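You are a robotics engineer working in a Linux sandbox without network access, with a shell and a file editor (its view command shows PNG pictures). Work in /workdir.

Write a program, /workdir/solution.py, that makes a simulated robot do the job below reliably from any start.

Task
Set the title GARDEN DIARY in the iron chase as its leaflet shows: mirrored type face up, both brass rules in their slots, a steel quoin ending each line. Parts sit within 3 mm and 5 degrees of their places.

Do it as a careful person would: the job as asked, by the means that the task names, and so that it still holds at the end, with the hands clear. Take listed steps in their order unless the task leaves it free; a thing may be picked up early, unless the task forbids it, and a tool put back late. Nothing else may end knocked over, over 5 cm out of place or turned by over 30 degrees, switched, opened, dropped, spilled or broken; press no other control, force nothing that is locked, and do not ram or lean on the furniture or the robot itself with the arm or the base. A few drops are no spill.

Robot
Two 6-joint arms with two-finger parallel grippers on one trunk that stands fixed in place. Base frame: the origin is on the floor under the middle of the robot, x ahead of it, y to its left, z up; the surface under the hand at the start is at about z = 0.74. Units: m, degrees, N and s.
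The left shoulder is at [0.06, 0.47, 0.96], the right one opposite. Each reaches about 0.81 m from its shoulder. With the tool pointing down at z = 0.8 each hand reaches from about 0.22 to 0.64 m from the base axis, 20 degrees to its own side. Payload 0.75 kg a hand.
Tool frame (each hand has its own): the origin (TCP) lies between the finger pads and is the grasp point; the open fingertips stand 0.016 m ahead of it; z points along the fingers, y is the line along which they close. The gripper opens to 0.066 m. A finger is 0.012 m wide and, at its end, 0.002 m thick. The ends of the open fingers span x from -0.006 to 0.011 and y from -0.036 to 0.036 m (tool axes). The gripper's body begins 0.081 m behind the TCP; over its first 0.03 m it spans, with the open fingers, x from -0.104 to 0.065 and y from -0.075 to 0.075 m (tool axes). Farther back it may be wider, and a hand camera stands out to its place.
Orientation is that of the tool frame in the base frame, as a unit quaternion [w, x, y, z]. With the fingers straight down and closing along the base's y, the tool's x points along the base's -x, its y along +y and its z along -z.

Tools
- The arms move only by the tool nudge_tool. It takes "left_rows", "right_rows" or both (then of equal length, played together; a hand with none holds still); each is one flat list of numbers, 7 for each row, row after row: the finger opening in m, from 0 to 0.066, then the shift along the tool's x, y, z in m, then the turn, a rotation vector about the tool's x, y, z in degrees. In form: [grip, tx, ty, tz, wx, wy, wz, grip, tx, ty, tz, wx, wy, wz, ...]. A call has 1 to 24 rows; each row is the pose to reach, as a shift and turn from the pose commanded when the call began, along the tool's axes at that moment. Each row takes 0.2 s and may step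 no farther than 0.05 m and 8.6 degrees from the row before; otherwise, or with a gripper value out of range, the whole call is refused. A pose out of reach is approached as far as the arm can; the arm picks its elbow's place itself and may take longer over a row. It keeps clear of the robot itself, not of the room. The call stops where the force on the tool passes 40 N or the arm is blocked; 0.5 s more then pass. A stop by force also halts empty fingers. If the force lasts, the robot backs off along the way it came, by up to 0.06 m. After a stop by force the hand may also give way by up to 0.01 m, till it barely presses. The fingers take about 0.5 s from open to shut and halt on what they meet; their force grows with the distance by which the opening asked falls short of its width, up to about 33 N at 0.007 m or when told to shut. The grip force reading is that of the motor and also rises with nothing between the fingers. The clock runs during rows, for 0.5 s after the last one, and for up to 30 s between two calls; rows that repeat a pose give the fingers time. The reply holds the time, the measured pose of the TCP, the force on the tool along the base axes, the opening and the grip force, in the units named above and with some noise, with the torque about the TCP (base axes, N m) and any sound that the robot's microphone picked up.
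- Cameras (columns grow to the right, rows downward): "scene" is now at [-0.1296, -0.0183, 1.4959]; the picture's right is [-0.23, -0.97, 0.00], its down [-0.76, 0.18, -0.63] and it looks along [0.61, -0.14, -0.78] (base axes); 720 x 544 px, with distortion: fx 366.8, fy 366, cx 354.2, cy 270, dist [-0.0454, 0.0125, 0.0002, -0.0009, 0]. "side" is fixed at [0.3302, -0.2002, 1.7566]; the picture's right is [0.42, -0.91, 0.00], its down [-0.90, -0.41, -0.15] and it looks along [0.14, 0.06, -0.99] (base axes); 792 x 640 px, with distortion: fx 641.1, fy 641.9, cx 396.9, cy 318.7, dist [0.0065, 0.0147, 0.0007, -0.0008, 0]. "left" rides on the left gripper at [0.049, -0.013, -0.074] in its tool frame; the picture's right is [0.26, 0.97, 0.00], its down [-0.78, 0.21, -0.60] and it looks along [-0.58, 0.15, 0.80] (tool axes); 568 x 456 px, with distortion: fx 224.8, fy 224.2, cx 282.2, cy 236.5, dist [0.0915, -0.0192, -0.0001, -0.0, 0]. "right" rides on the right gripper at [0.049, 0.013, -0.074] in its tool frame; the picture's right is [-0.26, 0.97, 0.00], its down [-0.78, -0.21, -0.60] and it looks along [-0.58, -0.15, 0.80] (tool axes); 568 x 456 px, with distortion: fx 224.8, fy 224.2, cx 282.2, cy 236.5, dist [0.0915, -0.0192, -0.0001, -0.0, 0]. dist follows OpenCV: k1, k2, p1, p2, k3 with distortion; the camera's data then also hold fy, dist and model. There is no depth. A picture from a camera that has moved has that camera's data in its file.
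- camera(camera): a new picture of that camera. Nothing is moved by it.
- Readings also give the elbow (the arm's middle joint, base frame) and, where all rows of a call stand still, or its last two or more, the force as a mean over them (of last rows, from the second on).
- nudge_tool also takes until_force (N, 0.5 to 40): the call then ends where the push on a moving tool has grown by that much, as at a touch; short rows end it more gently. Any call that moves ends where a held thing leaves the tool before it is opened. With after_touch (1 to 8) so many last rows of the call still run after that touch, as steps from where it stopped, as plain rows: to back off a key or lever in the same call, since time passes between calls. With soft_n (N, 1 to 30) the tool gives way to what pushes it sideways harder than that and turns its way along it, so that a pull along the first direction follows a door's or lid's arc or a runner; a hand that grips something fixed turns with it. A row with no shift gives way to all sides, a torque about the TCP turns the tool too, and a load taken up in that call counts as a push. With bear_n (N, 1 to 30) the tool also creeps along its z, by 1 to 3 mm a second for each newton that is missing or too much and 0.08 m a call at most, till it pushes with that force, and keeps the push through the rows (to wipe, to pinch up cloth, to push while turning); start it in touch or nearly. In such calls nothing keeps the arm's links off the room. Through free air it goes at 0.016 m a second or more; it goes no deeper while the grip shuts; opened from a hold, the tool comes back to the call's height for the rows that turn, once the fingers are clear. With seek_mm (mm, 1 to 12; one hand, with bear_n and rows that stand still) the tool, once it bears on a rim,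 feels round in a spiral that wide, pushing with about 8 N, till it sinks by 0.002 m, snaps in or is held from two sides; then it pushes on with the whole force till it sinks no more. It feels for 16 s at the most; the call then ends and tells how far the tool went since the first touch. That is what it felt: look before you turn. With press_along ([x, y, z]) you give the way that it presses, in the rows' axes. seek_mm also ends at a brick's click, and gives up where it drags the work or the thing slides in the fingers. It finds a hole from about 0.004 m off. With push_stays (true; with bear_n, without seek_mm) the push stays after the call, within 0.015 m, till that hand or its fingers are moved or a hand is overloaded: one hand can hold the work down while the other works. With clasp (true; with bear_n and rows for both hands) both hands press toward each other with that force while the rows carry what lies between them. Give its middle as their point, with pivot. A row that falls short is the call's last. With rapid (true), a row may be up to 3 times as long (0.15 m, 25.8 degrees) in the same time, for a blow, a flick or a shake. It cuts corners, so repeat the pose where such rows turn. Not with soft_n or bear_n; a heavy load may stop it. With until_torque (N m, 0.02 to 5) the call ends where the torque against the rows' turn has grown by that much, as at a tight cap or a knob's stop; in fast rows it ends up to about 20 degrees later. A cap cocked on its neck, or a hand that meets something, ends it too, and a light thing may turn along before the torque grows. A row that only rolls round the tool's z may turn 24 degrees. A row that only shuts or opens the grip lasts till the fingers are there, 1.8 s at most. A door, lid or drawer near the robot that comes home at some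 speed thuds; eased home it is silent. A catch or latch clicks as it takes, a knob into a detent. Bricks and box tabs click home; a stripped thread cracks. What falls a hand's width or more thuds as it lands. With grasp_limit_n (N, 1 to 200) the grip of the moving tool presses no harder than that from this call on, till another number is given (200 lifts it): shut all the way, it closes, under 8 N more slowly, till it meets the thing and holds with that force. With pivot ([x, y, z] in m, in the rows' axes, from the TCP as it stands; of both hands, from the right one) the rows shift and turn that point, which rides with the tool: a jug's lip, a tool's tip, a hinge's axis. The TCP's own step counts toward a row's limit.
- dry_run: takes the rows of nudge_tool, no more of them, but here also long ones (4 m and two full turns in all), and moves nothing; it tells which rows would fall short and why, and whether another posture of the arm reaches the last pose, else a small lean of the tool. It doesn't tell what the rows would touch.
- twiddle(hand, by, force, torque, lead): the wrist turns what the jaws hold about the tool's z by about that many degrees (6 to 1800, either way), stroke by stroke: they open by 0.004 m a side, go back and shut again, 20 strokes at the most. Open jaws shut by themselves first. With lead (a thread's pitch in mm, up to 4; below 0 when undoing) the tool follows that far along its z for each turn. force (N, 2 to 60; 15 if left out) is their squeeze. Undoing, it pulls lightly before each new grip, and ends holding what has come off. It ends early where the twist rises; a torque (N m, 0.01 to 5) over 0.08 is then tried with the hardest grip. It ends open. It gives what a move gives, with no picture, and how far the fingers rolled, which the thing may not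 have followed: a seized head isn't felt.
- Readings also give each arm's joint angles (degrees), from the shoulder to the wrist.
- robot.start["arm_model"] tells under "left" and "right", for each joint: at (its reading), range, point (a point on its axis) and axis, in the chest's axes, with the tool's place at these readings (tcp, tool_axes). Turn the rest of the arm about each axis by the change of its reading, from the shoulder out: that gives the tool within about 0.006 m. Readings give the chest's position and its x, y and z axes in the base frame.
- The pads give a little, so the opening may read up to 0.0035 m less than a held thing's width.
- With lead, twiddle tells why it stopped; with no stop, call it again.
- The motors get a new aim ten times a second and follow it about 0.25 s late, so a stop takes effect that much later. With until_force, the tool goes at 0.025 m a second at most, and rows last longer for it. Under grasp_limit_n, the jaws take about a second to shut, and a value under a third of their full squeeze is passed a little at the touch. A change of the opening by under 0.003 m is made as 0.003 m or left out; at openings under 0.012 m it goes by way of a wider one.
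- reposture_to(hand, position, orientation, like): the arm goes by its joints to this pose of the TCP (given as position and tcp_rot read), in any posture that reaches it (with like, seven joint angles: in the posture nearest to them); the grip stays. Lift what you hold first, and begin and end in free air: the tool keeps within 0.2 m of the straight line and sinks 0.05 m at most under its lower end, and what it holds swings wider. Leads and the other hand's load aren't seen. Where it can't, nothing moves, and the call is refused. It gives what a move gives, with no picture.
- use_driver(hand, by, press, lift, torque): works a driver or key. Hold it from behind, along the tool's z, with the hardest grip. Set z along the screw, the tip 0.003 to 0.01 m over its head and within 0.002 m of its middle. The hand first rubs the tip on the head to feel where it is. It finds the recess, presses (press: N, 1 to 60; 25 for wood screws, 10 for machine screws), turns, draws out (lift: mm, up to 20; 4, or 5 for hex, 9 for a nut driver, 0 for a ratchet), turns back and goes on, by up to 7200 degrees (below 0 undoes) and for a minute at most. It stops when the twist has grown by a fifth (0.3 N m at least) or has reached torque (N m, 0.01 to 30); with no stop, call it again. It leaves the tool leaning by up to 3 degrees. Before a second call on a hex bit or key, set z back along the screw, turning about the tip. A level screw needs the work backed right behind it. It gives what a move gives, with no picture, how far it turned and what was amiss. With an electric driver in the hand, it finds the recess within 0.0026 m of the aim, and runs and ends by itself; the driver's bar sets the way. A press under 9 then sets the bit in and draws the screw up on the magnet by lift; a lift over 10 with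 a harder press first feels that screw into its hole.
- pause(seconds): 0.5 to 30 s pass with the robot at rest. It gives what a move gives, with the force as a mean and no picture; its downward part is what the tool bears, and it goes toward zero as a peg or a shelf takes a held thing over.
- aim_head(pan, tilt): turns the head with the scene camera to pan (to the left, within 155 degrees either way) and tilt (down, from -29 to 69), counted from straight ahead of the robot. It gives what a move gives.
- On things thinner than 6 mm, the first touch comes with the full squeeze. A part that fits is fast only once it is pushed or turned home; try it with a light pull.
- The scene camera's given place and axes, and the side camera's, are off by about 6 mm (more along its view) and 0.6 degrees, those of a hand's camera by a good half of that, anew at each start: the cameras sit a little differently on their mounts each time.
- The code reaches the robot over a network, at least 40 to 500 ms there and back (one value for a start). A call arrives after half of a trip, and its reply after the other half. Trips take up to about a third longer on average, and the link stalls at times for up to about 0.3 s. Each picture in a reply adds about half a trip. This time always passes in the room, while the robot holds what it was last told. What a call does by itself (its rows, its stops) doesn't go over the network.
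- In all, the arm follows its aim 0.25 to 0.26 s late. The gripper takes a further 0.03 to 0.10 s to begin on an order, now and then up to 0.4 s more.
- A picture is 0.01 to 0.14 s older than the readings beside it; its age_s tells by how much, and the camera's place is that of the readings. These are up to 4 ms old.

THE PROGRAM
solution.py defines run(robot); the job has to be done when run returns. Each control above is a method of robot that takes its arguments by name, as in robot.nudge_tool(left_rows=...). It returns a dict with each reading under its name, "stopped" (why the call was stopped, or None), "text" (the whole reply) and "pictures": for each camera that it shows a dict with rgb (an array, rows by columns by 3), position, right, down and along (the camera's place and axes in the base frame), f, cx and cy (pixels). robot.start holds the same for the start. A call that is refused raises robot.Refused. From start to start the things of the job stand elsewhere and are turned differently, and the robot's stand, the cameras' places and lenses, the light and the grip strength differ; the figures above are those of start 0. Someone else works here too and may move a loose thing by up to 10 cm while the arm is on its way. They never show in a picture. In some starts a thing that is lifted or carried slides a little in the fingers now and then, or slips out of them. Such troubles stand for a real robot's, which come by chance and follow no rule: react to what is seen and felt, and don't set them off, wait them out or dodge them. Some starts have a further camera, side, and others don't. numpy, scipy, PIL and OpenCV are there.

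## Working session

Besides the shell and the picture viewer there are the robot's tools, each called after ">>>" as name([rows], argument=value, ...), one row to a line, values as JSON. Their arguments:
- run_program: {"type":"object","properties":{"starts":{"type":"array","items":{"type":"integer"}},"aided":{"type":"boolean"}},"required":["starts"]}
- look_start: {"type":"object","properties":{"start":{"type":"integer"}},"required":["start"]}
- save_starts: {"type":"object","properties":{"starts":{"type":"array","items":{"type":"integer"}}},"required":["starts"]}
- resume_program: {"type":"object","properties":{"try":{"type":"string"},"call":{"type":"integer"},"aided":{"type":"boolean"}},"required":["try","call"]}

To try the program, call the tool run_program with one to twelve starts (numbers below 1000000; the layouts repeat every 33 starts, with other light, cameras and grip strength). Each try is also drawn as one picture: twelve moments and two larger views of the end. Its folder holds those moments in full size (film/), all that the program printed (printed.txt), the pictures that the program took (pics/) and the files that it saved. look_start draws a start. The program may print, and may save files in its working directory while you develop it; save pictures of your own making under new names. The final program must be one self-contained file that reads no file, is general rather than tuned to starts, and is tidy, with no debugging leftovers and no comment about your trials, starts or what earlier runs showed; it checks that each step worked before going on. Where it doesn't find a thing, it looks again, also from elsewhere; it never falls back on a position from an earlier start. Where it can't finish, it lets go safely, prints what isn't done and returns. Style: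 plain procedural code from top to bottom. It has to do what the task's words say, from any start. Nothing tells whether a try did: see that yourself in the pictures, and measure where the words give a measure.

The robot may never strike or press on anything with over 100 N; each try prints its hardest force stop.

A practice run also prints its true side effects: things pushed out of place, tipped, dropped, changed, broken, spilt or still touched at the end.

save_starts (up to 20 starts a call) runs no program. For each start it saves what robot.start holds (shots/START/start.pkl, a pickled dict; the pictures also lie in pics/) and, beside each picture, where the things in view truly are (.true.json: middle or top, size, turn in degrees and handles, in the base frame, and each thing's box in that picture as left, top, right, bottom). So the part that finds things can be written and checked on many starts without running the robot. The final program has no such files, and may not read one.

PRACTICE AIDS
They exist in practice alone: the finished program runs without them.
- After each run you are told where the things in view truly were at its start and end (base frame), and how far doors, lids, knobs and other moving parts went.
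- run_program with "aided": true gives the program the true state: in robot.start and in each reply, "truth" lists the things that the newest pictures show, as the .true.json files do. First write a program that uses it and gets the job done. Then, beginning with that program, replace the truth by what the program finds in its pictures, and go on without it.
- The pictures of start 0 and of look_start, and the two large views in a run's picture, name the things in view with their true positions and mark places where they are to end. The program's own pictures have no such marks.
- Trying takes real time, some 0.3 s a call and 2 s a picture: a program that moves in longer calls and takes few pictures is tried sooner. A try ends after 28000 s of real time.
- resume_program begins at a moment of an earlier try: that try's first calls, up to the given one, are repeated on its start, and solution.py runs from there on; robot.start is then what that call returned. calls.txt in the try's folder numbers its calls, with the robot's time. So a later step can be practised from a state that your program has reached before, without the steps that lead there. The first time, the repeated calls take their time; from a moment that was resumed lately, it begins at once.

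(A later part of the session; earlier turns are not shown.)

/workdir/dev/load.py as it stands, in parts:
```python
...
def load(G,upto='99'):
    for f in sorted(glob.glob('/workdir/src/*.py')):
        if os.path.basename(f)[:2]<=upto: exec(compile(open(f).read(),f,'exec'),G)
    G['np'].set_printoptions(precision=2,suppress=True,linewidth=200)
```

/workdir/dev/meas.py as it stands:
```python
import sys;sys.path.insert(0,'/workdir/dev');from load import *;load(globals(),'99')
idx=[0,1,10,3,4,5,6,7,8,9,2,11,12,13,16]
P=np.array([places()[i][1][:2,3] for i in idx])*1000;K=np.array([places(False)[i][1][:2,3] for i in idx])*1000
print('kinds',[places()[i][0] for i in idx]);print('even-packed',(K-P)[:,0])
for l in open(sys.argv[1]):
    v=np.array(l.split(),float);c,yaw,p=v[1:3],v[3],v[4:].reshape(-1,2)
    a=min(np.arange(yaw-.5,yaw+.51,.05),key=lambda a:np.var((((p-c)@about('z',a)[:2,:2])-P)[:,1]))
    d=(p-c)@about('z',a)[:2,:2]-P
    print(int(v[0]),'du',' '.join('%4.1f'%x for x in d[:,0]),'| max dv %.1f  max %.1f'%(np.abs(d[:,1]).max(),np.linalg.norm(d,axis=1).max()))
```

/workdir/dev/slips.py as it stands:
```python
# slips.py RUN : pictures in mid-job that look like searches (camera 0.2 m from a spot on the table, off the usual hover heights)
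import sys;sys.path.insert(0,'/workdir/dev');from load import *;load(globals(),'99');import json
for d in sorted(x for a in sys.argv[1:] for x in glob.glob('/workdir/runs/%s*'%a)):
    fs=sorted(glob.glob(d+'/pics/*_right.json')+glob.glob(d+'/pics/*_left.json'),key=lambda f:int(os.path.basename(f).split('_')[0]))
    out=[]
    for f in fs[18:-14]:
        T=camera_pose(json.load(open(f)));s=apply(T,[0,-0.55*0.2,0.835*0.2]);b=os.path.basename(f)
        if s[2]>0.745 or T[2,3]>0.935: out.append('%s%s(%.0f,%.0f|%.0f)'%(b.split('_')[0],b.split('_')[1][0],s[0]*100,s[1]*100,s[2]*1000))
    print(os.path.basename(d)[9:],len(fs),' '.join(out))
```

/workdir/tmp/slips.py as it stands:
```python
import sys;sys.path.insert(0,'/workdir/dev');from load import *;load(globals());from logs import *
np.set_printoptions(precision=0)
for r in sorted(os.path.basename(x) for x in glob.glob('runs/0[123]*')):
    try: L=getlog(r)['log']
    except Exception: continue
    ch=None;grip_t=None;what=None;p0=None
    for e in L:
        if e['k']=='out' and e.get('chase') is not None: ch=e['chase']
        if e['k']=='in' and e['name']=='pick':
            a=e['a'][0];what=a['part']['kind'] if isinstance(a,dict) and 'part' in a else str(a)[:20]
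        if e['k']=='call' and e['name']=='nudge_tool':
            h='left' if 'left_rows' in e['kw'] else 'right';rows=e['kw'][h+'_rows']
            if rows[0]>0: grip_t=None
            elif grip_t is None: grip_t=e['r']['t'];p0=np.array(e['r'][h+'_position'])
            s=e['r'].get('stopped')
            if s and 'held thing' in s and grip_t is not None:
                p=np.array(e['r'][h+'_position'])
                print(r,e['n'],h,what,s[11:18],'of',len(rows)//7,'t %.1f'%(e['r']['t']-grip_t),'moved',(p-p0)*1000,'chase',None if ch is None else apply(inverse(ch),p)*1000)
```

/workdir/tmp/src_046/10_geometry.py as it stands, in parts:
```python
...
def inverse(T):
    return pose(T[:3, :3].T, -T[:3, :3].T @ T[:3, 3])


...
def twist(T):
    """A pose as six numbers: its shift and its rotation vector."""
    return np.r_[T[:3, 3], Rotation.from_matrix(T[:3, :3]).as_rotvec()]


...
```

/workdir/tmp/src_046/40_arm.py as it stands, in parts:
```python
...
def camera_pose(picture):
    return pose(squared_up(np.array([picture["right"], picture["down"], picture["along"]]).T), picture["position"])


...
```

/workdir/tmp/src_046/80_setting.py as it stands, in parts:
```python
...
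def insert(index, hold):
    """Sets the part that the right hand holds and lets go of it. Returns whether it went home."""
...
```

```bash
cd /workdir && export OPENBLAS_NUM_THREADS=1 && python - <<'E'
import cv2,numpy as np,glob,json,os
L=[(413,371),(414,443),(414,477),(414,480),(414,483),(414,485),(418,468),(419,464)]
ims=[]
for s,n in L:
    fs=sorted(glob.glob('/workdir/runs/046_start%d/pics/*t.png'%s),key=lambda f:abs(int(os.path.basename(f).split('_')[0])-n));f=fs[0]
    im=cv2.resize(cv2.imread(f),(375,300),interpolation=cv2.INTER_AREA);cv2.putText(im,'%d %s'%(s,os.path.basename(f)[:5]),(5,20),0,.6,(0,255,0),2);ims.append(im)
cv2.imwrite('tmp/a.png',np.vstack([np.hstack(ims[k:k+4]) for k in (0,4)]))
for s in (412,419,416):
    fs=sorted(glob.glob('/workdir/runs/046_start%d/pics/*t.json'%s),key=lambda f:int(os.path.basename(f).split('_')[0]))[18:-20]
    ns=[int(os.path.basename(f).split('_')[0]) for f in fs]
    print(s,'gaps>=13:',[(a,b-a,os.path.basename(f).split('_')[1][0]) for a,b,f in zip(ns,ns[1:],fs) if b-a>=13],'left',sum('left' in f for f in fs),'n',len(fs))
E
```

```text
412 gaps>=13: [(52, 15, 'l'), (149, 14, 'l'), (274, 13, 'l'), (306, 14, 'l'), (459, 13, 'r'), (499, 14, 'l')] left 7 n 74
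419 gaps>=13: [(67, 15, 'l'), (171, 13, 'l'), (294, 14, 'l'), (365, 14, 'l'), (442, 13, 'l')] left 8 n 70
416 gaps>=13: [(86, 17, 'l'), (197, 14, 'l'), (262, 14, 'l'), (291, 14, 'r'), (348, 17, 'l'), (384, 13, 'l'), (434, 13, 'r'), (507, 17, 'l')] left 8 n 78
```

View /workdir/tmp/a.png

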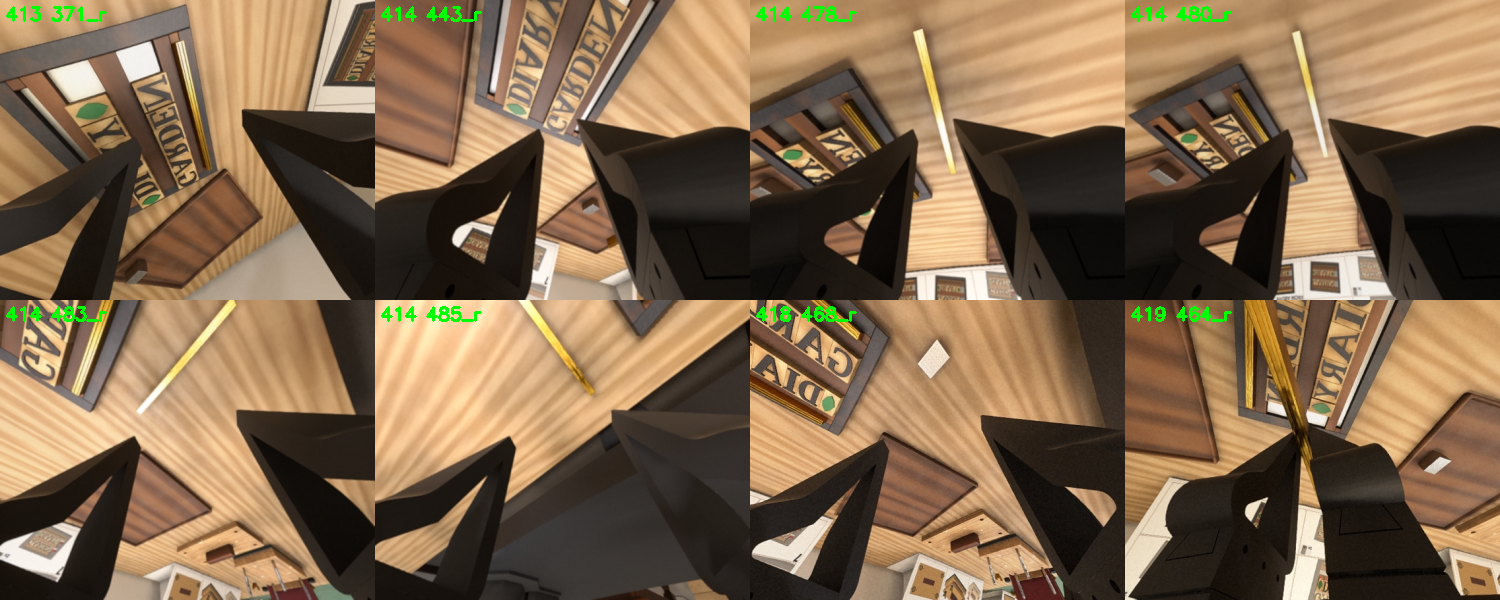

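```bash
cd /workdir && export OPENBLAS_NUM_THREADS=1 && python - <<'E'
import cv2,numpy as np,glob,json,os
ims=[]
for s,a,b in ((414,408,462),(418,448,478)):
    fs=sorted(glob.glob('/workdir/runs/046_start%d/pics/*t.png'%s),key=lambda f:int(os.path.basename(f).split('_')[0]))
    for f in fs:
        if a<=int(os.path.basename(f).split('_')[0])<=b:
            im=cv2.resize(cv2.imread(f),(250,200),interpolation=cv2.INTER_AREA);cv2.putText(im,'%d %s'%(s,os.path.basename(f)[:5]),(5,16),0,.5,(0,255,0),2);ims.append(im)
while len(ims)%6: ims.append(ims[0]*0)
cv2.imwrite('tmp/a.png',np.vstack([np.hstack(ims[k:k+6]) for k in range(0,len(ims),6)]))
E
```

```text
(no output)
```

View /workdir/tmp/a.png

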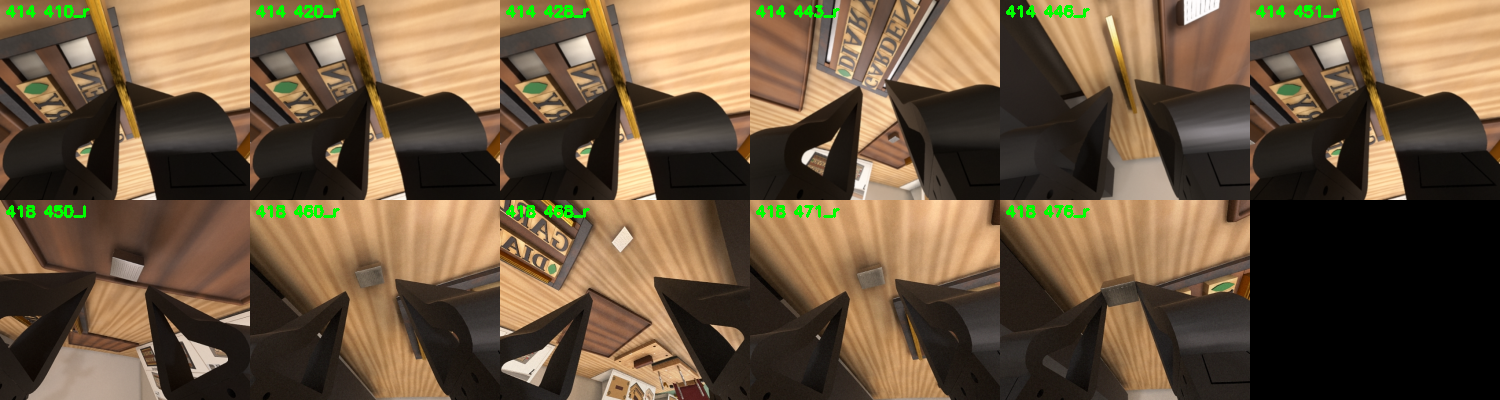

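```bash
cd /workdir && export OPENBLAS_NUM_THREADS=1 && cat > dev/rep.py <<'E'
# rep.py RUN : runs of pictures from nearly the same pose (repeated insertions or picks)
import sys;sys.path.insert(0,'/workdir/dev');from load import *;load(globals(),'99');import json
for d in sorted(x for a in sys.argv[1:] for x in glob.glob('/workdir/runs/%s*'%a)):
    fs=sorted(glob.glob(d+'/pics/*_right.json')+glob.glob(d+'/pics/*_left.json'),key=lambda f:int(os.path.basename(f).split('_')[0]))[18:]
    V=[(int(os.path.basename(f).split('_')[0]),camera_pose(json.load(open(f)))) for f in fs];out=[];run=[V[0][0]]
    for (a,A),(b,B) in zip(V,V[1:]):
        t=twist(inverse(A)@B)
        if np.linalg.norm(t[:3])<0.009 and np.linalg.norm(t[3:])<0.05 and b-a>3 and b<V[-1][0]-45: run.append(b)
        else:
            if len(run)>1: out.append(run)
            run=[b]
    print(os.path.basename(d)[9:],out)
E
python dev/rep.py 046 045
```

```text
400 []
401 []
402 []
403 []
404 []
405 []
406 [[380, 390]]
407 [[305, 311]]
408 []
409 []
410 []
411 []
412 [[238, 245], [397, 403, 408], [521, 527, 533]]
413 []
414 [[384, 395, 403, 410, 420, 428]]
415 [[447, 453]]
416 [[133, 140]]
417 [[416, 422], [449, 456]]
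418 []
419 [[130, 136], [327, 334]]
420 [[108, 115], [149, 156], [310, 318], [426, 433]]
421 [[246, 254]]
422 []
423 [[138, 145]]
```

```bash
cd /workdir && cmp solution.py tmp/final_046.py && cmp solution.py runs/046_start412/solution.py && echo same
```

```text
same
```

>>> run_program(starts=[424,425,426,427,428,429,430,431,432,433,434,435])

```text
start 424: the program ran to its end; ended at 1118 s after 538 calls; force stops 0; side effects: none; picture: runs/047_start424/film.png
truly, at the start (base frame, m): iron chase middle [0.552, -0.149, 0.748], turned 102.0 degrees; letter g type middle [0.531, 0.096, 0.756], turned -95.0 degrees; letter a type middle [0.533, -0.355, 0.756], turned -107.0 degrees; letter r type middle [0.599, 0.042, 0.756], turned -97.0 degrees; letter d type middle [0.59, -0.42, 0.756], turned -95.0 degrees; letter e type middle [0.463, 0.15, 0.756], turned -86.0 degrees; letter n type middle [0.456, -0.395, 0.756], turned -102.0 degrees; leaf ornament middle [0.446, -0.448, 0.756], turned -107.0 degrees; letter d type middle [0.463, 0.042, 0.756], turned -90.0 degrees; letter i type middle [0.6, -0.367, 0.756], turned -97.0 degrees; letter a type middle [0.531, 0.15, 0.756], turned -88.0 degrees; letter r type middle [0.513, -0.461, 0.756], turned -103.0 degrees; letter y type middle [0.463, 0.096, 0.756], turned -90.0 degrees; leaf ornament middle [0.523, -0.408, 0.756], turned -103.0 degrees; brass rule middle [0.525, -0.514, 0.756], turned -11.0 degrees; steel quoin middle [0.531, 0.042, 0.755], turned -94.0 degrees
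truly, at the end (base frame, m): iron chase middle [0.435, -0.18, 0.748], turned 99.0 degrees; letter g type middle [0.397, -0.116, 0.758], turned 99.0 degrees; letter a type middle [0.401, -0.141, 0.758], turned 99.0 degrees; letter r type middle [0.463, -0.184, 0.758], turned 99.0 degrees; letter d type middle [0.408, -0.186, 0.758], turned 99.0 degrees; letter e type middle [0.412, -0.206, 0.758], turned 99.0 degrees; letter n type middle [0.415, -0.229, 0.758], turned 99.0 degrees; leaf ornament middle [0.45, -0.103, 0.758], turned 99.0 degrees; letter d type middle [0.454, -0.123, 0.758], turned 99.0 degrees; letter i type middle [0.456, -0.141, 0.758], turned 99.0 degrees; letter a type middle [0.46, -0.161, 0.758], turned 99.0 degrees; letter r type middle [0.405, -0.165, 0.758], turned 99.0 degrees; letter y type middle [0.467, -0.206, 0.758], turned 99.0 degrees; leaf ornament middle [0.47, -0.225, 0.758], turned 99.0 degrees; brass rule middle [0.373, -0.19, 0.758], turned 99.0 degrees; steel quoin middle [0.473, -0.244, 0.757], turned 99.0 degrees
All parts are set.

start 425: the program ran to its end; ended at 1112 s after 514 calls; force stops 0; side effects: none; picture: runs/047_start425/film.png
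truly, at the start (base frame, m): iron chase middle [0.464, -0.147, 0.748], turned 11.0 degrees; letter g type middle [0.4, 0.114, 0.756], turned -102.0 degrees; letter a type middle [0.466, -0.32, 0.756], turned -95.0 degrees; letter r type middle [0.46, 0.052, 0.756], turned -104.0 degrees; letter d type middle [0.535, -0.373, 0.756], turned -84.0 degrees; letter e type middle [0.339, 0.177, 0.756], turned -94.0 degrees; letter n type middle [0.399, -0.375, 0.756], turned -90.0 degrees; leaf ornament middle [0.399, -0.429, 0.756], turned -96.0 degrees; letter d type middle [0.325, 0.07, 0.756], turned -98.0 degrees; letter i type middle [0.534, -0.319, 0.756], turned -85.0 degrees; letter a type middle [0.407, 0.168, 0.756], turned -96.0 degrees; letter r type middle [0.467, -0.428, 0.756], turned -91.0 degrees; letter y type middle [0.332, 0.123, 0.756], turned -98.0 degrees; leaf ornament middle [0.467, -0.374, 0.756], turned -91.0 degrees; brass rule middle [0.49, -0.478, 0.756], turned 1.0 degrees; steel quoin middle [0.392, 0.061, 0.755], turned -102.0 degrees
truly, at the end (base frame, m): iron chase middle [0.471, -0.17, 0.748], turned 6.0 degrees; letter g type middle [0.537, -0.136, 0.758], turned 6.0 degrees; letter a type middle [0.511, -0.138, 0.758], turned 6.0 degrees; letter r type middle [0.465, -0.198, 0.758], turned 6.0 degrees; letter d type middle [0.466, -0.143, 0.758], turned 6.0 degrees; letter e type middle [0.446, -0.146, 0.758], turned 6.0 degrees; letter n type middle [0.421, -0.148, 0.758], turned 6.0 degrees; leaf ornament middle [0.547, -0.19, 0.758], turned 6.0 degrees; letter d type middle [0.527, -0.192, 0.758], turned 6.0 degrees; letter i type middle [0.509, -0.194, 0.758], turned 6.0 degrees; letter a type middle [0.489, -0.196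, 0.758], turned 6.0 degrees; letter r type middle [0.488, -0.141, 0.758], turned 6.0 degrees; letter y type middle [0.442, -0.201, 0.758], turned 6.0 degrees; leaf ornament middle [0.423, -0.203, 0.758], turned 6.0 degrees; brass rule middle [0.464, -0.108, 0.758], turned -174.0 degrees; steel quoin middle [0.404, -0.205, 0.757], turned -174.0 degrees
All parts are set.

start 426: the program ran to its end; ended at 1148 s after 476 calls; force stops 0; side effects: none; picture: runs/047_start426/film.png
truly, at the start (base frame, m): iron chase middle [0.504, -0.097, 0.748], turned 15.0 degrees; letter g type middle [0.447, 0.122, 0.756], turned -98.0 degrees; letter a type middle [0.491, -0.319, 0.756], turned -75.0 degrees; letter r type middle [0.511, 0.064, 0.756], turned -100.0 degrees; letter d type middle [0.573, -0.346, 0.756], turned -64.0 degrees; letter e type middle [0.382, 0.181, 0.756], turned -90.0 degrees; letter n type middle [0.446, -0.394, 0.756], turned -70.0 degrees; leaf ornament middle [0.465, -0.444, 0.756], turned -76.0 degrees; letter d type middle [0.376, 0.073, 0.756], turned -94.0 degrees; letter i type middle [0.554, -0.295, 0.756], turned -65.0 degrees; letter a type middle [0.45, 0.176, 0.756], turned -92.0 degrees; letter r type middle [0.529, -0.42, 0.756], turned -71.0 degrees; letter y type middle [0.379, 0.127, 0.756], turned -94.0 degrees; leaf ornament middle [0.51, -0.37, 0.756], turned -71.0 degrees; brass rule middle [0.567, -0.459, 0.756], turned 21.0 degrees; steel quoin middle [0.443, 0.069, 0.755], turned -98.0 degrees
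truly, at the end (base frame, m): iron chase middle [0.426, -0.167, 0.748], turned 15.0 degrees; letter g type middle [0.487, -0.122, 0.758], turned 15.0 degrees; letter a type middle [0.461, -0.129, 0.758], turned 15.0 degrees; letter r type middle [0.425, -0.195, 0.758], turned 15.0 degrees; letter d type middle [0.418, -0.14, 0.758], turned 15.0 degrees; letter e type middle [0.398, -0.146, 0.758], turned 15.0 degrees; letter n type middle [0.374, -0.153, 0.758], turned 15.0 degrees; leaf ornament middle [0.504, -0.174, 0.758], turned 15.0 degrees; letter d type middle [0.485, -0.179, 0.758], turned 15.0 degrees; letter i type middle [0.468, -0.184, 0.758], turned 15.0 degrees; letter a type middle [0.448, -0.189, 0.758], turned 15.0 degrees; letter r type middle [0.439, -0.135, 0.758], turned 15.0 degrees; letter y type middle [0.403, -0.201, 0.758], turned 15.0 degrees; leaf ornament middle [0.384, -0.206, 0.758], turned 15.0 degrees; brass rule middle [0.41, -0.106, 0.758], turned -165.0 degrees; steel quoin middle [0.365, -0.212, 0.757], turned 15.0 degrees
All parts are set.

start 427: the program ran to its end; ended at 1129 s after 494 calls; force stops 0; side effects: none; picture: runs/047_start427/film.png
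truly, at the start (base frame, m): iron chase middle [0.507, -0.153, 0.748], turned 93.0 degrees; letter g type middle [0.459, 0.084, 0.756], turned -103.0 degrees; letter a type middle [0.497, -0.367, 0.756], turned -97.0 degrees; letter r type middle [0.519, 0.021, 0.756], turned -105.0 degrees; letter d type middle [0.564, -0.422, 0.756], turned -85.0 degrees; letter e type middle [0.399, 0.147, 0.756], turned -94.0 degrees; letter n type middle [0.428, -0.42, 0.756], turned -92.0 degrees; leaf ornament middle [0.427, -0.474, 0.756], turned -97.0 degrees; letter d type middle [0.384, 0.04, 0.756], turned -98.0 degrees; letter i type middle [0.565, -0.368, 0.756], turned -87.0 degrees; letter a type middle [0.467, 0.137, 0.756], turned -96.0 degrees; letter r type middle [0.495, -0.475, 0.756], turned -93.0 degrees; letter y type middle [0.392, 0.093, 0.756], turned -98.0 degrees; leaf ornament middle [0.496, -0.421, 0.756], turned -93.0 degrees; brass rule middle [0.516, -0.525, 0.756], turned -1.0 degrees; steel quoin middle [0.452, 0.03, 0.755], turned -102.0 degrees
truly, at the end (base frame, m): iron chase middle [0.446, -0.2, 0.748], turned 92.0 degrees; letter g type middle [0.416, -0.131, 0.758], turned 92.0 degrees; letter a type middle [0.417, -0.157, 0.758], turned 92.0 degrees; letter r type middle [0.473, -0.207, 0.758], turned 92.0 degrees; letter d type middle [0.419, -0.202, 0.758], turned 92.0 degrees; letter e type middle [0.419, -0.223, 0.758], turned 92.0 degrees; letter n type middle [0.42, -0.248, 0.758], turned 92.0 degrees; leaf ornament middle [0.471, -0.125, 0.758], turned 92.0 degrees; letter d type middle [0.471, -0.145, 0.758], turned 92.0 degrees; letter i type middle [0.472, -0.163, 0.758], turned 92.0 degrees; letter a type middle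 [0.473, -0.184, 0.758], turned 92.0 degrees; letter r type middle [0.418, -0.181, 0.758], turned 92.0 degrees; letter y type middle [0.474, -0.23, 0.758], turned 92.0 degrees; leaf ornament middle [0.475, -0.25, 0.758], turned 92.0 degrees; brass rule middle [0.383, -0.202, 0.758], turned 92.0 degrees; steel quoin middle [0.476, -0.27, 0.757], turned 92.0 degrees
All parts are set.

start 428: the program ran to its end; ended at 1002 s after 502 calls; force stops 0; side effects: none; picture: runs/047_start428/film.png
truly, at the start (base frame, m): iron chase middle [0.573, -0.158, 0.748], turned 17.0 degrees; letter g type middle [0.52, 0.065, 0.756], turned -92.0 degrees; letter a type middle [0.588, -0.331, 0.756], turned -107.0 degrees; letter r type middle [0.591, 0.014, 0.756], turned -94.0 degrees; letter d type middle [0.644, -0.397, 0.756], turned -95.0 degrees; letter e type middle [0.449, 0.115, 0.756], turned -83.0 degrees; letter n type middle [0.511, -0.371, 0.756], turned -102.0 degrees; leaf ornament middle [0.5, -0.424, 0.756], turned -107.0 degrees; letter d type middle [0.455, 0.007, 0.756], turned -87.0 degrees; letter i type middle [0.654, -0.344, 0.756], turned -97.0 degrees; letter a type middle [0.517, 0.119, 0.756], turned -85.0 degrees; letter r type middle [0.567, -0.437, 0.756], turned -103.0 degrees; letter y type middle [0.452, 0.061, 0.756], turned -87.0 degrees; leaf ornament middle [0.577, -0.384, 0.756], turned -103.0 degrees; brass rule middle [0.579, -0.491, 0.756], turned -11.0 degrees; steel quoin middle [0.523, 0.011, 0.755], turned -91.0 degrees
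truly, at the end (base frame, m): iron chase middle [0.437, -0.19, 0.748], turned 16.0 degrees; letter g type middle [0.497, -0.145, 0.758], turned 16.0 degrees; letter a type middle [0.472, -0.152, 0.758], turned 16.0 degrees; letter r type middle [0.437, -0.219, 0.758], turned 16.0 degrees; letter d type middle [0.428, -0.164, 0.758], turned 16.0 degrees; letter e type middle [0.409, -0.17, 0.758], turned 16.0 degrees; letter n type middle [0.386, -0.177, 0.758], turned 16.0 degrees; leaf ornament middle [0.516, -0.196, 0.758], turned 16.0 degrees; letter d type middle [0.496, -0.202, 0.758], turned 16.0 degrees; letter i type middle [0.479, -0.207, 0.758], turned 16.0 degrees; letter a type middle [0.46, -0.213, 0.758], turned 16.0 degrees; letter r type middle [0.449, -0.159, 0.758], turned 16.0 degrees; letter y type middle [0.414, -0.225, 0.758], turned 16.0 degrees; leaf ornament middle [0.395, -0.231, 0.758], turned 16.0 degrees; brass rule middle [0.421, -0.13, 0.758], turned 16.0 degrees; steel quoin middle [0.377, -0.236, 0.757], turned 16.0 degrees
All parts are set.

start 429: the program ran to its end; ended at 1131 s after 511 calls; force stops 0; side effects: none; picture: runs/047_start429/film.png
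truly, at the start (base frame, m): iron chase middle [0.527, -0.156, 0.748], turned -9.0 degrees; letter g type middle [0.528, 0.063, 0.756], turned -98.0 degrees; letter a type middle [0.437, -0.343, 0.756], turned -110.0 degrees; letter r type middle [0.592, 0.005, 0.756], turned -100.0 degrees; letter d type middle [0.49, -0.412, 0.756], turned -98.0 degrees; letter e type middle [0.463, 0.121, 0.756], turned -90.0 degrees; letter n type middle [0.358, -0.38, 0.756], turned -105.0 degrees; leaf ornament middle [0.345, -0.432, 0.756], turned -110.0 degrees; letter d type middle [0.456, 0.014, 0.756], turned -94.0 degrees; letter i type middle [0.503, -0.36, 0.756], turned -100.0 degrees; letter a type middle [0.531, 0.117, 0.756], turned -92.0 degrees; letter r type middle [0.411, -0.448, 0.756], turned -106.0 degrees; letter y type middle [0.46, 0.067, 0.756], turned -94.0 degrees; leaf ornament middle [0.424, -0.396, 0.756], turned -106.0 degrees; brass rule middle [0.42, -0.502, 0.756], turned -14.0 degrees; steel quoin middle [0.524, 0.009, 0.755], turned -98.0 degrees
truly, at the end (base frame, m): iron chase middle [0.459, -0.203, 0.748], turned -7.0 degrees; letter g type middle [0.532, -0.184, 0.758], turned -7.0 degrees; letter a type middle [0.506, -0.181, 0.758], turned -7.0 degrees; letter r type middle [0.447, -0.229, 0.758], turned -7.0 degrees; letter d type middle [0.461, -0.175, 0.758], turned -7.0 degrees; letter e type middle [0.441, -0.172, 0.758], turned -7.0 degrees; letter n type middle [0.417, -0.169, 0.758], turned -7.0 degrees; leaf ornament middle [0.529, -0.239, 0.758], turned -7.0 degrees; letter d type middle [0.509, -0.236, 0.758], turned -7.0 degrees; letter i type middle [0.491, -0.234, 0.758], turned -7.0 degrees; letter a type middle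 [0.471, -0.232, 0.758], turned -7.0 degrees; letter r type middle [0.483, -0.178, 0.758], turned -7.0 degrees; letter y type middle [0.424, -0.226, 0.758], turned -7.0 degrees; leaf ornament middle [0.404, -0.223, 0.758], turned -7.0 degrees; brass rule middle [0.467, -0.14, 0.758], turned -7.0 degrees; steel quoin middle [0.385, -0.22, 0.757], turned -7.0 degrees
All parts are set.

start 430: the program ran to its end; ended at 995 s after 487 calls; force stops 0; side effects: none; picture: runs/047_start430/film.png
truly, at the start (base frame, m): iron chase middle [0.564, -0.157, 0.748], turned 4.0 degrees; letter g type middle [0.542, 0.108, 0.756], turned -95.0 degrees; letter a type middle [0.534, -0.334, 0.756], turned -95.0 degrees; letter r type middle [0.61, 0.054, 0.756], turned -97.0 degrees; letter d type middle [0.603, -0.387, 0.756], turned -84.0 degrees; letter e type middle [0.475, 0.163, 0.756], turned -87.0 degrees; letter n type middle [0.467, -0.389, 0.756], turned -90.0 degrees; leaf ornament middle [0.468, -0.443, 0.756], turned -96.0 degrees; letter d type middle [0.474, 0.055, 0.756], turned -91.0 degrees; letter i type middle [0.602, -0.333, 0.756], turned -85.0 degrees; letter a type middle [0.543, 0.162, 0.756], turned -89.0 degrees; letter r type middle [0.536, -0.442, 0.756], turned -91.0 degrees; letter y type middle [0.474, 0.109, 0.756], turned -90.0 degrees; leaf ornament middle [0.535, -0.388, 0.756], turned -91.0 degrees; brass rule middle [0.559, -0.492, 0.756], turned 1.0 degrees; steel quoin middle [0.542, 0.054, 0.755], turned -95.0 degrees
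truly, at the end (base frame, m): iron chase middle [0.449, -0.203, 0.748], turned 1.0 degrees; letter g type middle [0.518, -0.174, 0.758], turned 1.0 degrees; letter a type middle [0.492, -0.175, 0.758], turned 1.0 degrees; letter r type middle [0.441, -0.23, 0.758], turned 1.0 degrees; letter d type middle [0.447, -0.175, 0.758], turned 1.0 degrees; letter e type middle [0.426, -0.176, 0.758], turned 1.0 degrees; letter n type middle [0.401, -0.176, 0.758], turned 1.0 degrees; leaf ornament middle [0.523, -0.229, 0.758], turned 1.0 degrees; letter d type middle [0.503, -0.229, 0.758], turned 1.0 degrees; letter i type middle [0.485, -0.23, 0.758], turned 1.0 degrees; letter a type middle [0.464, -0.23, 0.758], turned 1.0 degrees; letter r type middle [0.469, -0.175, 0.758], turned 1.0 degrees; letter y type middle [0.417, -0.23, 0.758], turned 1.0 degrees; leaf ornament middle [0.398, -0.23, 0.758], turned 1.0 degrees; brass rule middle [0.448, -0.14, 0.758], turned -179.0 degrees; steel quoin middle [0.378, -0.231, 0.757], turned 1.0 degrees
All parts are set.

start 431: the program ran to its end; ended at 1151 s after 544 calls; force stops 0; side effects: none; picture: runs/047_start431/film.png
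truly, at the start (base frame, m): iron chase middle [0.523, -0.114, 0.748], turned -90.0 degrees; letter g type middle [0.587, 0.14, 0.756], turned -95.0 degrees; letter a type middle [0.568, -0.304, 0.756], turned -96.0 degrees; letter r type middle [0.655, 0.086, 0.756], turned -97.0 degrees; letter d type middle [0.636, -0.358, 0.756], turned -85.0 degrees; letter e type middle [0.519, 0.194, 0.756], turned -86.0 degrees; letter n type middle [0.5, -0.358, 0.756], turned -91.0 degrees; leaf ornament middle [0.5, -0.412, 0.756], turned -97.0 degrees; letter d type middle [0.519, 0.086, 0.756], turned -90.0 degrees; letter i type middle [0.636, -0.304, 0.756], turned -86.0 degrees; letter a type middle [0.587, 0.194, 0.756], turned -88.0 degrees; letter r type middle [0.568, -0.412, 0.756], turned -92.0 degrees; letter y type middle [0.519, 0.14, 0.756], turned -90.0 degrees; leaf ornament middle [0.568, -0.358, 0.756], turned -92.0 degrees; brass rule middle [0.59, -0.462, 0.756], turned 0.0 degrees; steel quoin middle [0.587, 0.086, 0.755], turned -94.0 degrees
truly, at the end (base frame, m): iron chase middle [0.413, -0.157, 0.748], turned -97.0 degrees; letter g type middle [0.432, -0.23, 0.758], turned -97.0 degrees; letter a type middle [0.435, -0.204, 0.758], turned -97.0 degrees; letter r type middle [0.387, -0.146, 0.758], turned -97.0 degrees; letter d type middle [0.44, -0.159, 0.758], turned -97.0 degrees; letter e type middle [0.443, -0.138, 0.758], turned -97.0 degrees; letter n type middle [0.445, -0.114, 0.758], turned -97.0 degrees; leaf ornament middle [0.378, -0.227, 0.758], turned -97.0 degrees; letter d type middle [0.38, -0.207, 0.758], turned -97.0 degrees; letter i type middle [0.382, -0.189, 0.758], turned -97.0 degrees; letter a type middle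 [0.384, -0.169, 0.758], turned -97.0 degrees; letter r type middle [0.438, -0.18, 0.758], turned -97.0 degrees; letter y type middle [0.39, -0.122, 0.758], turned -97.0 degrees; leaf ornament middle [0.392, -0.103, 0.758], turned -97.0 degrees; brass rule middle [0.475, -0.164, 0.758], turned -97.0 degrees; steel quoin middle [0.394, -0.083, 0.757], turned -97.0 degrees
All parts are set.

start 432: the program ran to its end; ended at 1335 s after 585 calls; force stops 0; side effects: none; picture: runs/047_start432/film.png
truly, at the start (base frame, m): iron chase middle [0.652, -0.099, 0.748], turned -7.0 degrees; letter g type middle [0.494, 0.134, 0.756], turned -94.0 degrees; letter a type middle [0.573, -0.295, 0.756], turned -120.0 degrees; letter r type middle [0.563, 0.08, 0.756], turned -96.0 degrees; letter d type middle [0.613, -0.372, 0.756], turned -109.0 degrees; letter e type middle [0.426, 0.187, 0.756], turned -86.0 degrees; letter n type middle [0.489, -0.316, 0.756], turned -115.0 degrees; leaf ornament middle [0.467, -0.366, 0.756], turned -121.0 degrees; letter d type middle [0.427, 0.079, 0.756], turned -90.0 degrees; letter i type middle [0.635, -0.323, 0.756], turned -110.0 degrees; letter a type middle [0.494, 0.188, 0.756], turned -88.0 degrees; letter r type middle [0.529, -0.394, 0.756], turned -116.0 degrees; letter y type middle [0.426, 0.133, 0.756], turned -89.0 degrees; leaf ornament middle [0.551, -0.344, 0.756], turned -116.0 degrees; brass rule middle [0.529, -0.448, 0.756], turned -24.0 degrees; steel quoin middle [0.495, 0.08, 0.755], turned -93.0 degrees
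truly, at the end (base frame, m): iron chase middle [0.393, -0.106, 0.748], turned -23.0 degrees; letter g type middle [0.468, -0.108, 0.758], turned -23.0 degrees; letter a type middle [0.444, -0.098, 0.758], turned -23.0 degrees; letter r type middle [0.374, -0.128, 0.758], turned -23.0 degrees; letter d type middle [0.402, -0.08, 0.758], turned -23.0 degrees; letter e type middle [0.383, -0.072, 0.758], turned -23.0 degrees; letter n type middle [0.362, -0.063, 0.758], turned -23.0 degrees; leaf ornament middle [0.45, -0.16, 0.758], turned -23.0 degrees; letter d type middle [0.432, -0.152, 0.758], turned -23.0 degrees; letter i type middle [0.415, -0.145, 0.758], turned -23.0 degrees; letter a type middle [0.396, -0.137, 0.758], turned -23.0 degrees; letter r type middle [0.422, -0.088, 0.758], turned -23.0 degrees; letter y type middle [0.355, -0.12, 0.758], turned -23.0 degrees; leaf ornament middle [0.337, -0.112, 0.758], turned -23.0 degrees; brass rule middle [0.417, -0.048, 0.758], turned -23.0 degrees; steel quoin middle [0.495, 0.08, 0.755], turned -93.0 degrees
Stopped before the last check: no rule was found within reach
Not set, or not seen seated: rule (part 15), quoin (part 16), quoin (part 17)

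start 433: the program ran to its end; ended at 1119 s after 498 calls; force stops 0; side effects: none; picture: runs/047_start433/film.png
truly, at the start (base frame, m): iron chase middle [0.503, -0.157, 0.748], turned -1.0 degrees; letter g type middle [0.463, 0.116, 0.756], turned -99.0 degrees; letter a type middle [0.469, -0.33, 0.756], turned -106.0 degrees; letter r type middle [0.526, 0.056, 0.756], turned -101.0 degrees; letter d type middle [0.526, -0.394, 0.756], turned -94.0 degrees; letter e type middle [0.4, 0.175, 0.756], turned -91.0 degrees; letter n type middle [0.392, -0.371, 0.756], turned -101.0 degrees; leaf ornament middle [0.383, -0.424, 0.756], turned -107.0 degrees; letter d type middle [0.391, 0.068, 0.756], turned -95.0 degrees; letter i type middle [0.536, -0.341, 0.756], turned -96.0 degrees; letter a type middle [0.467, 0.17, 0.756], turned -93.0 degrees; letter r type middle [0.45, -0.436, 0.756], turned -102.0 degrees; letter y type middle [0.395, 0.121, 0.756], turned -95.0 degrees; leaf ornament middle [0.459, -0.383, 0.756], turned -102.0 degrees; brass rule middle [0.463, -0.489, 0.756], turned -10.0 degrees; steel quoin middle [0.459, 0.062, 0.755], turned -99.0 degrees
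truly, at the end (base frame, m): iron chase middle [0.431, -0.186, 0.748], turned -4.0 degrees; letter g type middle [0.502, -0.163, 0.758], turned -4.0 degrees; letter a type middle [0.476, -0.161, 0.758], turned -4.0 degrees; letter r type middle [0.42, -0.213, 0.758], turned -4.0 degrees; letter d type middle [0.431, -0.158, 0.758], turned -4.0 degrees; letter e type middle [0.41, -0.157, 0.758], turned -4.0 degrees; letter n type middle [0.388, -0.155, 0.758], turned -4.0 degrees; leaf ornament middle [0.502, -0.218, 0.758], turned -4.0 degrees; letter d type middle [0.482, -0.217, 0.758], turned -4.0 degrees; letter i type middle [0.464, -0.215, 0.758], turned -4.0 degrees; letter a type middle [0.444, -0.214, 0.758], turned -4.0 degrees; letter r type middle [0.453, -0.16, 0.758], turned -4.0 degrees; letter y type middle [0.397, -0.211, 0.758], turned -4.0 degrees; leaf ornament middle [0.377, -0.21, 0.758], turned -4.0 degrees; brass rule middle [0.434, -0.123, 0.758], turned -4.0 degrees; steel quoin middle [0.358, -0.208, 0.757], turned -4.0 degrees
All parts are set.

start 434: the program ran to its end; ended at 1417 s after 648 calls; force stops 0; side effects: none; picture: runs/047_start434/film.png
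truly, at the start (base frame, m): iron chase middle [0.521, -0.163, 0.748], turned -91.0 degrees; letter g type middle [0.447, 0.08, 0.756], turned -76.0 degrees; letter a type middle [0.393, -0.344, 0.756], turned -88.0 degrees; letter r type middle [0.529, 0.051, 0.756], turned -78.0 degrees; letter d type middle [0.467, -0.389, 0.756], turned -77.0 degrees; letter e type middle [0.365, 0.109, 0.756], turned -67.0 degrees; letter n type middle [0.333, -0.406, 0.756], turned -84.0 degrees; leaf ornament middle [0.339, -0.46, 0.756], turned -89.0 degrees; letter d type middle [0.4, 0.007, 0.756], turned -71.0 degrees; letter i type middle [0.461, -0.336, 0.756], turned -78.0 degrees; letter a type middle [0.429, 0.131, 0.756], turned -69.0 degrees; letter r type middle [0.407, -0.451, 0.756], turned -84.0 degrees; letter y type middle [0.383, 0.058, 0.756], turned -71.0 degrees; leaf ornament middle [0.4, -0.398, 0.756], turned -84.0 degrees; brass rule middle [0.435, -0.498, 0.756], turned 7.0 degrees; steel quoin middle [0.465, 0.029, 0.755], turned -75.0 degrees
truly, at the end (base frame, m): iron chase middle [0.429, -0.183, 0.748], turned -96.0 degrees; letter g type middle [0.449, -0.256, 0.758], turned -96.0 degrees; letter a type middle [0.452, -0.23, 0.758], turned -96.0 degrees; letter r type middle [0.403, -0.172, 0.758], turned -96.0 degrees; letter d type middle [0.456, -0.185, 0.758], turned -96.0 degrees; letter e type middle [0.458, -0.164, 0.758], turned -96.0 degrees; letter n type middle [0.461, -0.139, 0.758], turned -96.0 degrees; leaf ornament middle [0.394, -0.254, 0.758], turned -96.0 degrees; letter d type middle [0.396, -0.234, 0.758], turned -96.0 degrees; letter i type middle [0.398, -0.216, 0.758], turned -96.0 degrees; letter a type middle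 [0.4, -0.196, 0.758], turned -96.0 degrees; letter r type middle [0.454, -0.206, 0.758], turned -96.0 degrees; letter y type middle [0.405, -0.149, 0.758], turned -96.0 degrees; leaf ornament middle [0.407, -0.129, 0.758], turned -96.0 degrees; brass rule middle [0.491, -0.189, 0.758], turned 84.0 degrees; steel quoin middle [0.409, -0.11, 0.757], turned -96.0 degrees
All parts are set.

start 435: the program ran to its end; ended at 1312 s after 531 calls; force stops 0; side effects: none; picture: runs/047_start435/film.png
truly, at the start (base frame, m): iron chase middle [0.533, -0.087, 0.748], turned -91.0 degrees; letter g type middle [0.45, 0.123, 0.756], turned -91.0 degrees; letter a type middle [0.53, -0.303, 0.756], turned -99.0 degrees; letter r type middle [0.521, 0.074, 0.756], turned -93.0 degrees; letter d type middle [0.595, -0.361, 0.756], turned -88.0 degrees; letter e type middle [0.378, 0.173, 0.756], turned -83.0 degrees; letter n type middle [0.459, -0.353, 0.756], turned -94.0 degrees; leaf ornament middle [0.456, -0.407, 0.756], turned -100.0 degrees; letter d type middle [0.385, 0.065, 0.756], turned -87.0 degrees; letter i type middle [0.598, -0.307, 0.756], turned -89.0 degrees; letter a type middle [0.446, 0.177, 0.756], turned -85.0 degrees; letter r type middle [0.524, -0.411, 0.756], turned -95.0 degrees; letter y type middle [0.382, 0.119, 0.756], turned -86.0 degrees; leaf ornament middle [0.527, -0.357, 0.756], turned -95.0 degrees; brass rule middle [0.543, -0.462, 0.756], turned -3.0 degrees; steel quoin middle [0.453, 0.069, 0.755], turned -91.0 degrees
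truly, at the end (base frame, m): iron chase middle [0.41, -0.138, 0.748], turned -97.0 degrees; letter g type middle [0.429, -0.211, 0.758], turned -97.0 degrees; letter a type middle [0.432, -0.185, 0.758], turned -97.0 degrees; letter r type middle [0.384, -0.127, 0.758], turned -97.0 degrees; letter d type middle [0.438, -0.141, 0.758], turned -97.0 degrees; letter e type middle [0.44, -0.12, 0.758], turned -97.0 degrees; letter n type middle [0.443, -0.095, 0.758], turned -97.0 degrees; leaf ornament middle [0.374, -0.208, 0.758], turned -97.0 degrees; letter d type middle [0.377, -0.188, 0.758], turned -97.0 degrees; letter i type middle [0.379, -0.17, 0.758], turned -97.0 degrees; letter a type middle [0.381, -0.15, 0.758], turned -97.0 degrees; letter r type middle [0.435, -0.162, 0.758], turned -97.0 degrees; letter y type middle [0.387, -0.103, 0.758], turned -97.0 degrees; leaf ornament middle [0.39, -0.084, 0.758], turned -97.0 degrees; brass rule middle [0.472, -0.146, 0.758], turned -97.0 degrees; steel quoin middle [0.392, -0.064, 0.757], turned -97.0 degrees
All parts are set.
```

```bash
cd /workdir && export OPENBLAS_NUM_THREADS=1 && cat > tmp/end047.txt <<'E'
424 435 -180 99 397 -116 401 -141 463 -184 408 -186 412 -206 415 -229 450 -103 454 -123 456 -141 460 -161 405 -165 467 -206 470 -225 373 -190 473 -244
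425 471 -170 6 537 -136 511 -138 465 -198 466 -143 446 -146 421 -148 547 -190 527 -192 509 -194 489 -196 488 -141 442 -201 423 -203 464 -108 404 -205
426 426 -167 15 487 -122 461 -129 425 -195 418 -140 398 -146 374 -153 504 -174 485 -179 468 -184 448 -189 439 -135 403 -201 384 -206 410 -106 365 -212
427 446 -200 92 416 -131 417 -157 473 -207 419 -202 419 -223 420 -248 471 -125 471 -145 472 -163 473 -184 418 -181 474 -230 475 -250 383 -202 476 -270
428 437 -190 16 497 -145 472 -152 437 -219 428 -164 409 -170 386 -177 516 -196 496 -202 479 -207 460 -213 449 -159 414 -225 395 -231 421 -130 377 -236
429 459 -203 -7 532 -184 506 -181 447 -229 461 -175 441 -172 417 -169 529 -239 509 -236 491 -234 471 -232 483 -178 424 -226 404 -223 467 -140 385 -220
430 449 -203 1 518 -174 492 -175 441 -230 447 -175 426 -176 401 -176 523 -229 503 -229 485 -230 464 -230 469 -175 417 -230 398 -230 448 -140 378 -231
431 413 -157 -97 432 -230 435 -204 387 -146 440 -159 443 -138 445 -114 378 -227 380 -207 382 -189 384 -169 438 -180 390 -122 392 -103 475 -164 394 -83
433 431 -186 -4 502 -163 476 -161 420 -213 431 -158 410 -157 388 -155 502 -218 482 -217 464 -215 444 -214 453 -160 397 -211 377 -210 434 -123 358 -208
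434 429 -183 -96 449 -256 452 -230 403 -172 456 -185 458 -164 461 -139 394 -254 396 -234 398 -216 400 -196 454 -206 405 -149 407 -129 491 -189 409 -110
435 410 -138 -97 429 -211 432 -185 384 -127 438 -141 440 -120 443 -95 374 -208 377 -188 379 -170 381 -150 435 -162 387 -103 390 -84 472 -146 392 -64
E
python dev/meas.py tmp/end047.txt | sed 's/du.*|/|/' ; python dev/slips.py 047 | cut -c1-330; python dev/rep.py 047; cat > dev/seq.py <<'E'
# seq.py RUN a b [width] [cols] : contact sheet of the pictures numbered a..b in pics/
import sys,cv2,numpy as np,glob,os
a,b=int(sys.argv[2]),int(sys.argv[3]);w=int(sys.argv[4]) if len(sys.argv)>4 else 250;c=int(sys.argv[5]) if len(sys.argv)>5 else 6;ims=[]
for f in sorted(glob.glob('/workdir/runs/%s/pics/*t.png'%sys.argv[1]),key=lambda f:int(os.path.basename(f).split('_')[0])):
    if a<=int(os.path.basename(f).split('_')[0])<=b:
        im=cv2.resize(cv2.imread(f),(w,w*4//5),interpolation=cv2.INTER_AREA);cv2.putText(im,os.path.basename(f)[:5],(5,16),0,.5,(0,255,0),2);ims.append(im)
while len(ims)%c: ims.append(ims[0]*0)
cv2.imwrite('/workdir/tmp/a.png',np.vstack([np.hstack(ims[k:k+c]) for k in range(0,len(ims),c)]))
E
ls runs/047_start432/pics | grep 't.png' | sed 's/_\(.\).*/\1/' | tail -75 | tr '\n' ' '
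```

```text
kinds ['G', 'A', 'R', 'D', 'E', 'N', 'leaf', 'D', 'I', 'A', 'R', 'Y', 'leaf', 'rule', 'quoin']
even-packed [0.36 0.73 1.83 1.45 1.81 2.18 0.37 0.73 1.1  1.47 1.09 2.2  2.57 0.   2.93]
424 | max dv 0.6  max 1.8
425 | max dv 0.9  max 1.6
426 | max dv 0.8  max 2.2
427 | max dv 0.7  max 2.3
428 | max dv 1.0  max 2.3
429 | max dv 1.1  max 2.1
430 | max dv 1.1  max 1.8
431 | max dv 0.6  max 2.1
433 | max dv 0.7  max 1.5
434 | max dv 0.5  max 1.9
435 | max dv 0.9  max 2.4
424 113 065r(43,-18|767) 215r(43,-18|768) 384r(43,-17|764) 505r(43,-17|763)
425 115 064r(41,-17|759) 089r(41,-17|760) 096r(48,-15|759) 108r(46,-17|759) 400r(40,-9|747) 436r(42,-22|747) 479r(33,-15|766)
426 107 065r(42,-17|767) 385r(35,-10|746)
427 113 064r(44,-22|760) 210r(44,-21|760) 359r(44,-21|759) 433r(44,-21|757) 468r(44,-21|757)
428 106 066r(43,-19|767)
429 108 064r(43,-21|763) 223r(45,-22|761)
430 107 066r(44,-21|760)
431 111 065r(40,-17|760)
432 139 068r(47,-12|776) 086r(38,-10|772) 411r(37,-1|748) 442r(32,-12|745) 446r(33,-14|740) 480r(32,-12|745) 484r(33,-13|740) 505r(38,-10|771) 507r(38,-11|767) 510r(38,-10|774) 512r(36,-15|773) 514r(36,-0|769) 517r(49,-15|767) 519r(24,-15|771) 521r(48,-0|768) 523r(24,-0|771) 525r(36,-29|773) 527r(49,-29|769) 529r(60,-15|766) 531
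433 107 064r(42,-19|764) 211r(42,-19|764)
434 156 064r(42,-19|770) 088r(26,-1|768) 415r(42,-17|774) 417r(43,-18|767) 420r(42,-17|769) 423r(37,-16|769) 425r(49,-16|766) 427r(36,-30|767) 429r(49,-30|766) 431r(24,-15|770) 433r(37,-1|765) 435r(49,-1|763) 437r(60,-15|762) 439r(24,-30|766) 441r(60,-30|761) 444r(25,-1|768) 446r(37,-16|765) 448r(50,-16|764) 450r(37,-30|767) 452
435 114 053r(50,-41|741) 056r(60,-41|796) 058r(56,-41|808) 061r(57,-35|761) 063r(54,-45|760) 066r(39,5|764) 068r(52,-11|758) 086r(40,-16|771)
424 [[457, 463], [474, 481], [507, 513]]
425 [[359, 365], [445, 451]]
426 []
427 []
428 []
429 [[148, 155], [398, 404]]
430 []
431 [[412, 422], [479, 485], [494, 501]]
432 [[311, 318], [452, 459, 469], [487, 493, 499]]
433 [[122, 129]]
434 []
435 [[142, 149], [403, 409], [475, 482]]
368r 374r 376r 384r 391r 393r 398r 411r 415l 426r 432r 442r 444r 446r 448r 452r 459r 469r 480r 482r 484r 487r 493r 499r 505r 507r 510r 512r 514r 517r 519r 521r 523r 525r 527r 529r 531r 533r 536l 538l 540l 544r 547l 550r 552r 555r 557r 560l 563r 567r 569r 572l 574l 578r 580r 584l 588r 590r 593r 595r 597r 599r 603l 605l 607l 610r 613l 616r 618r 621r 624l 627r 630l 632l 634l 
```

```bash
cd /workdir && python dev/seq.py 047_start432 415 519 250 6
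```

```text
(no output)
```

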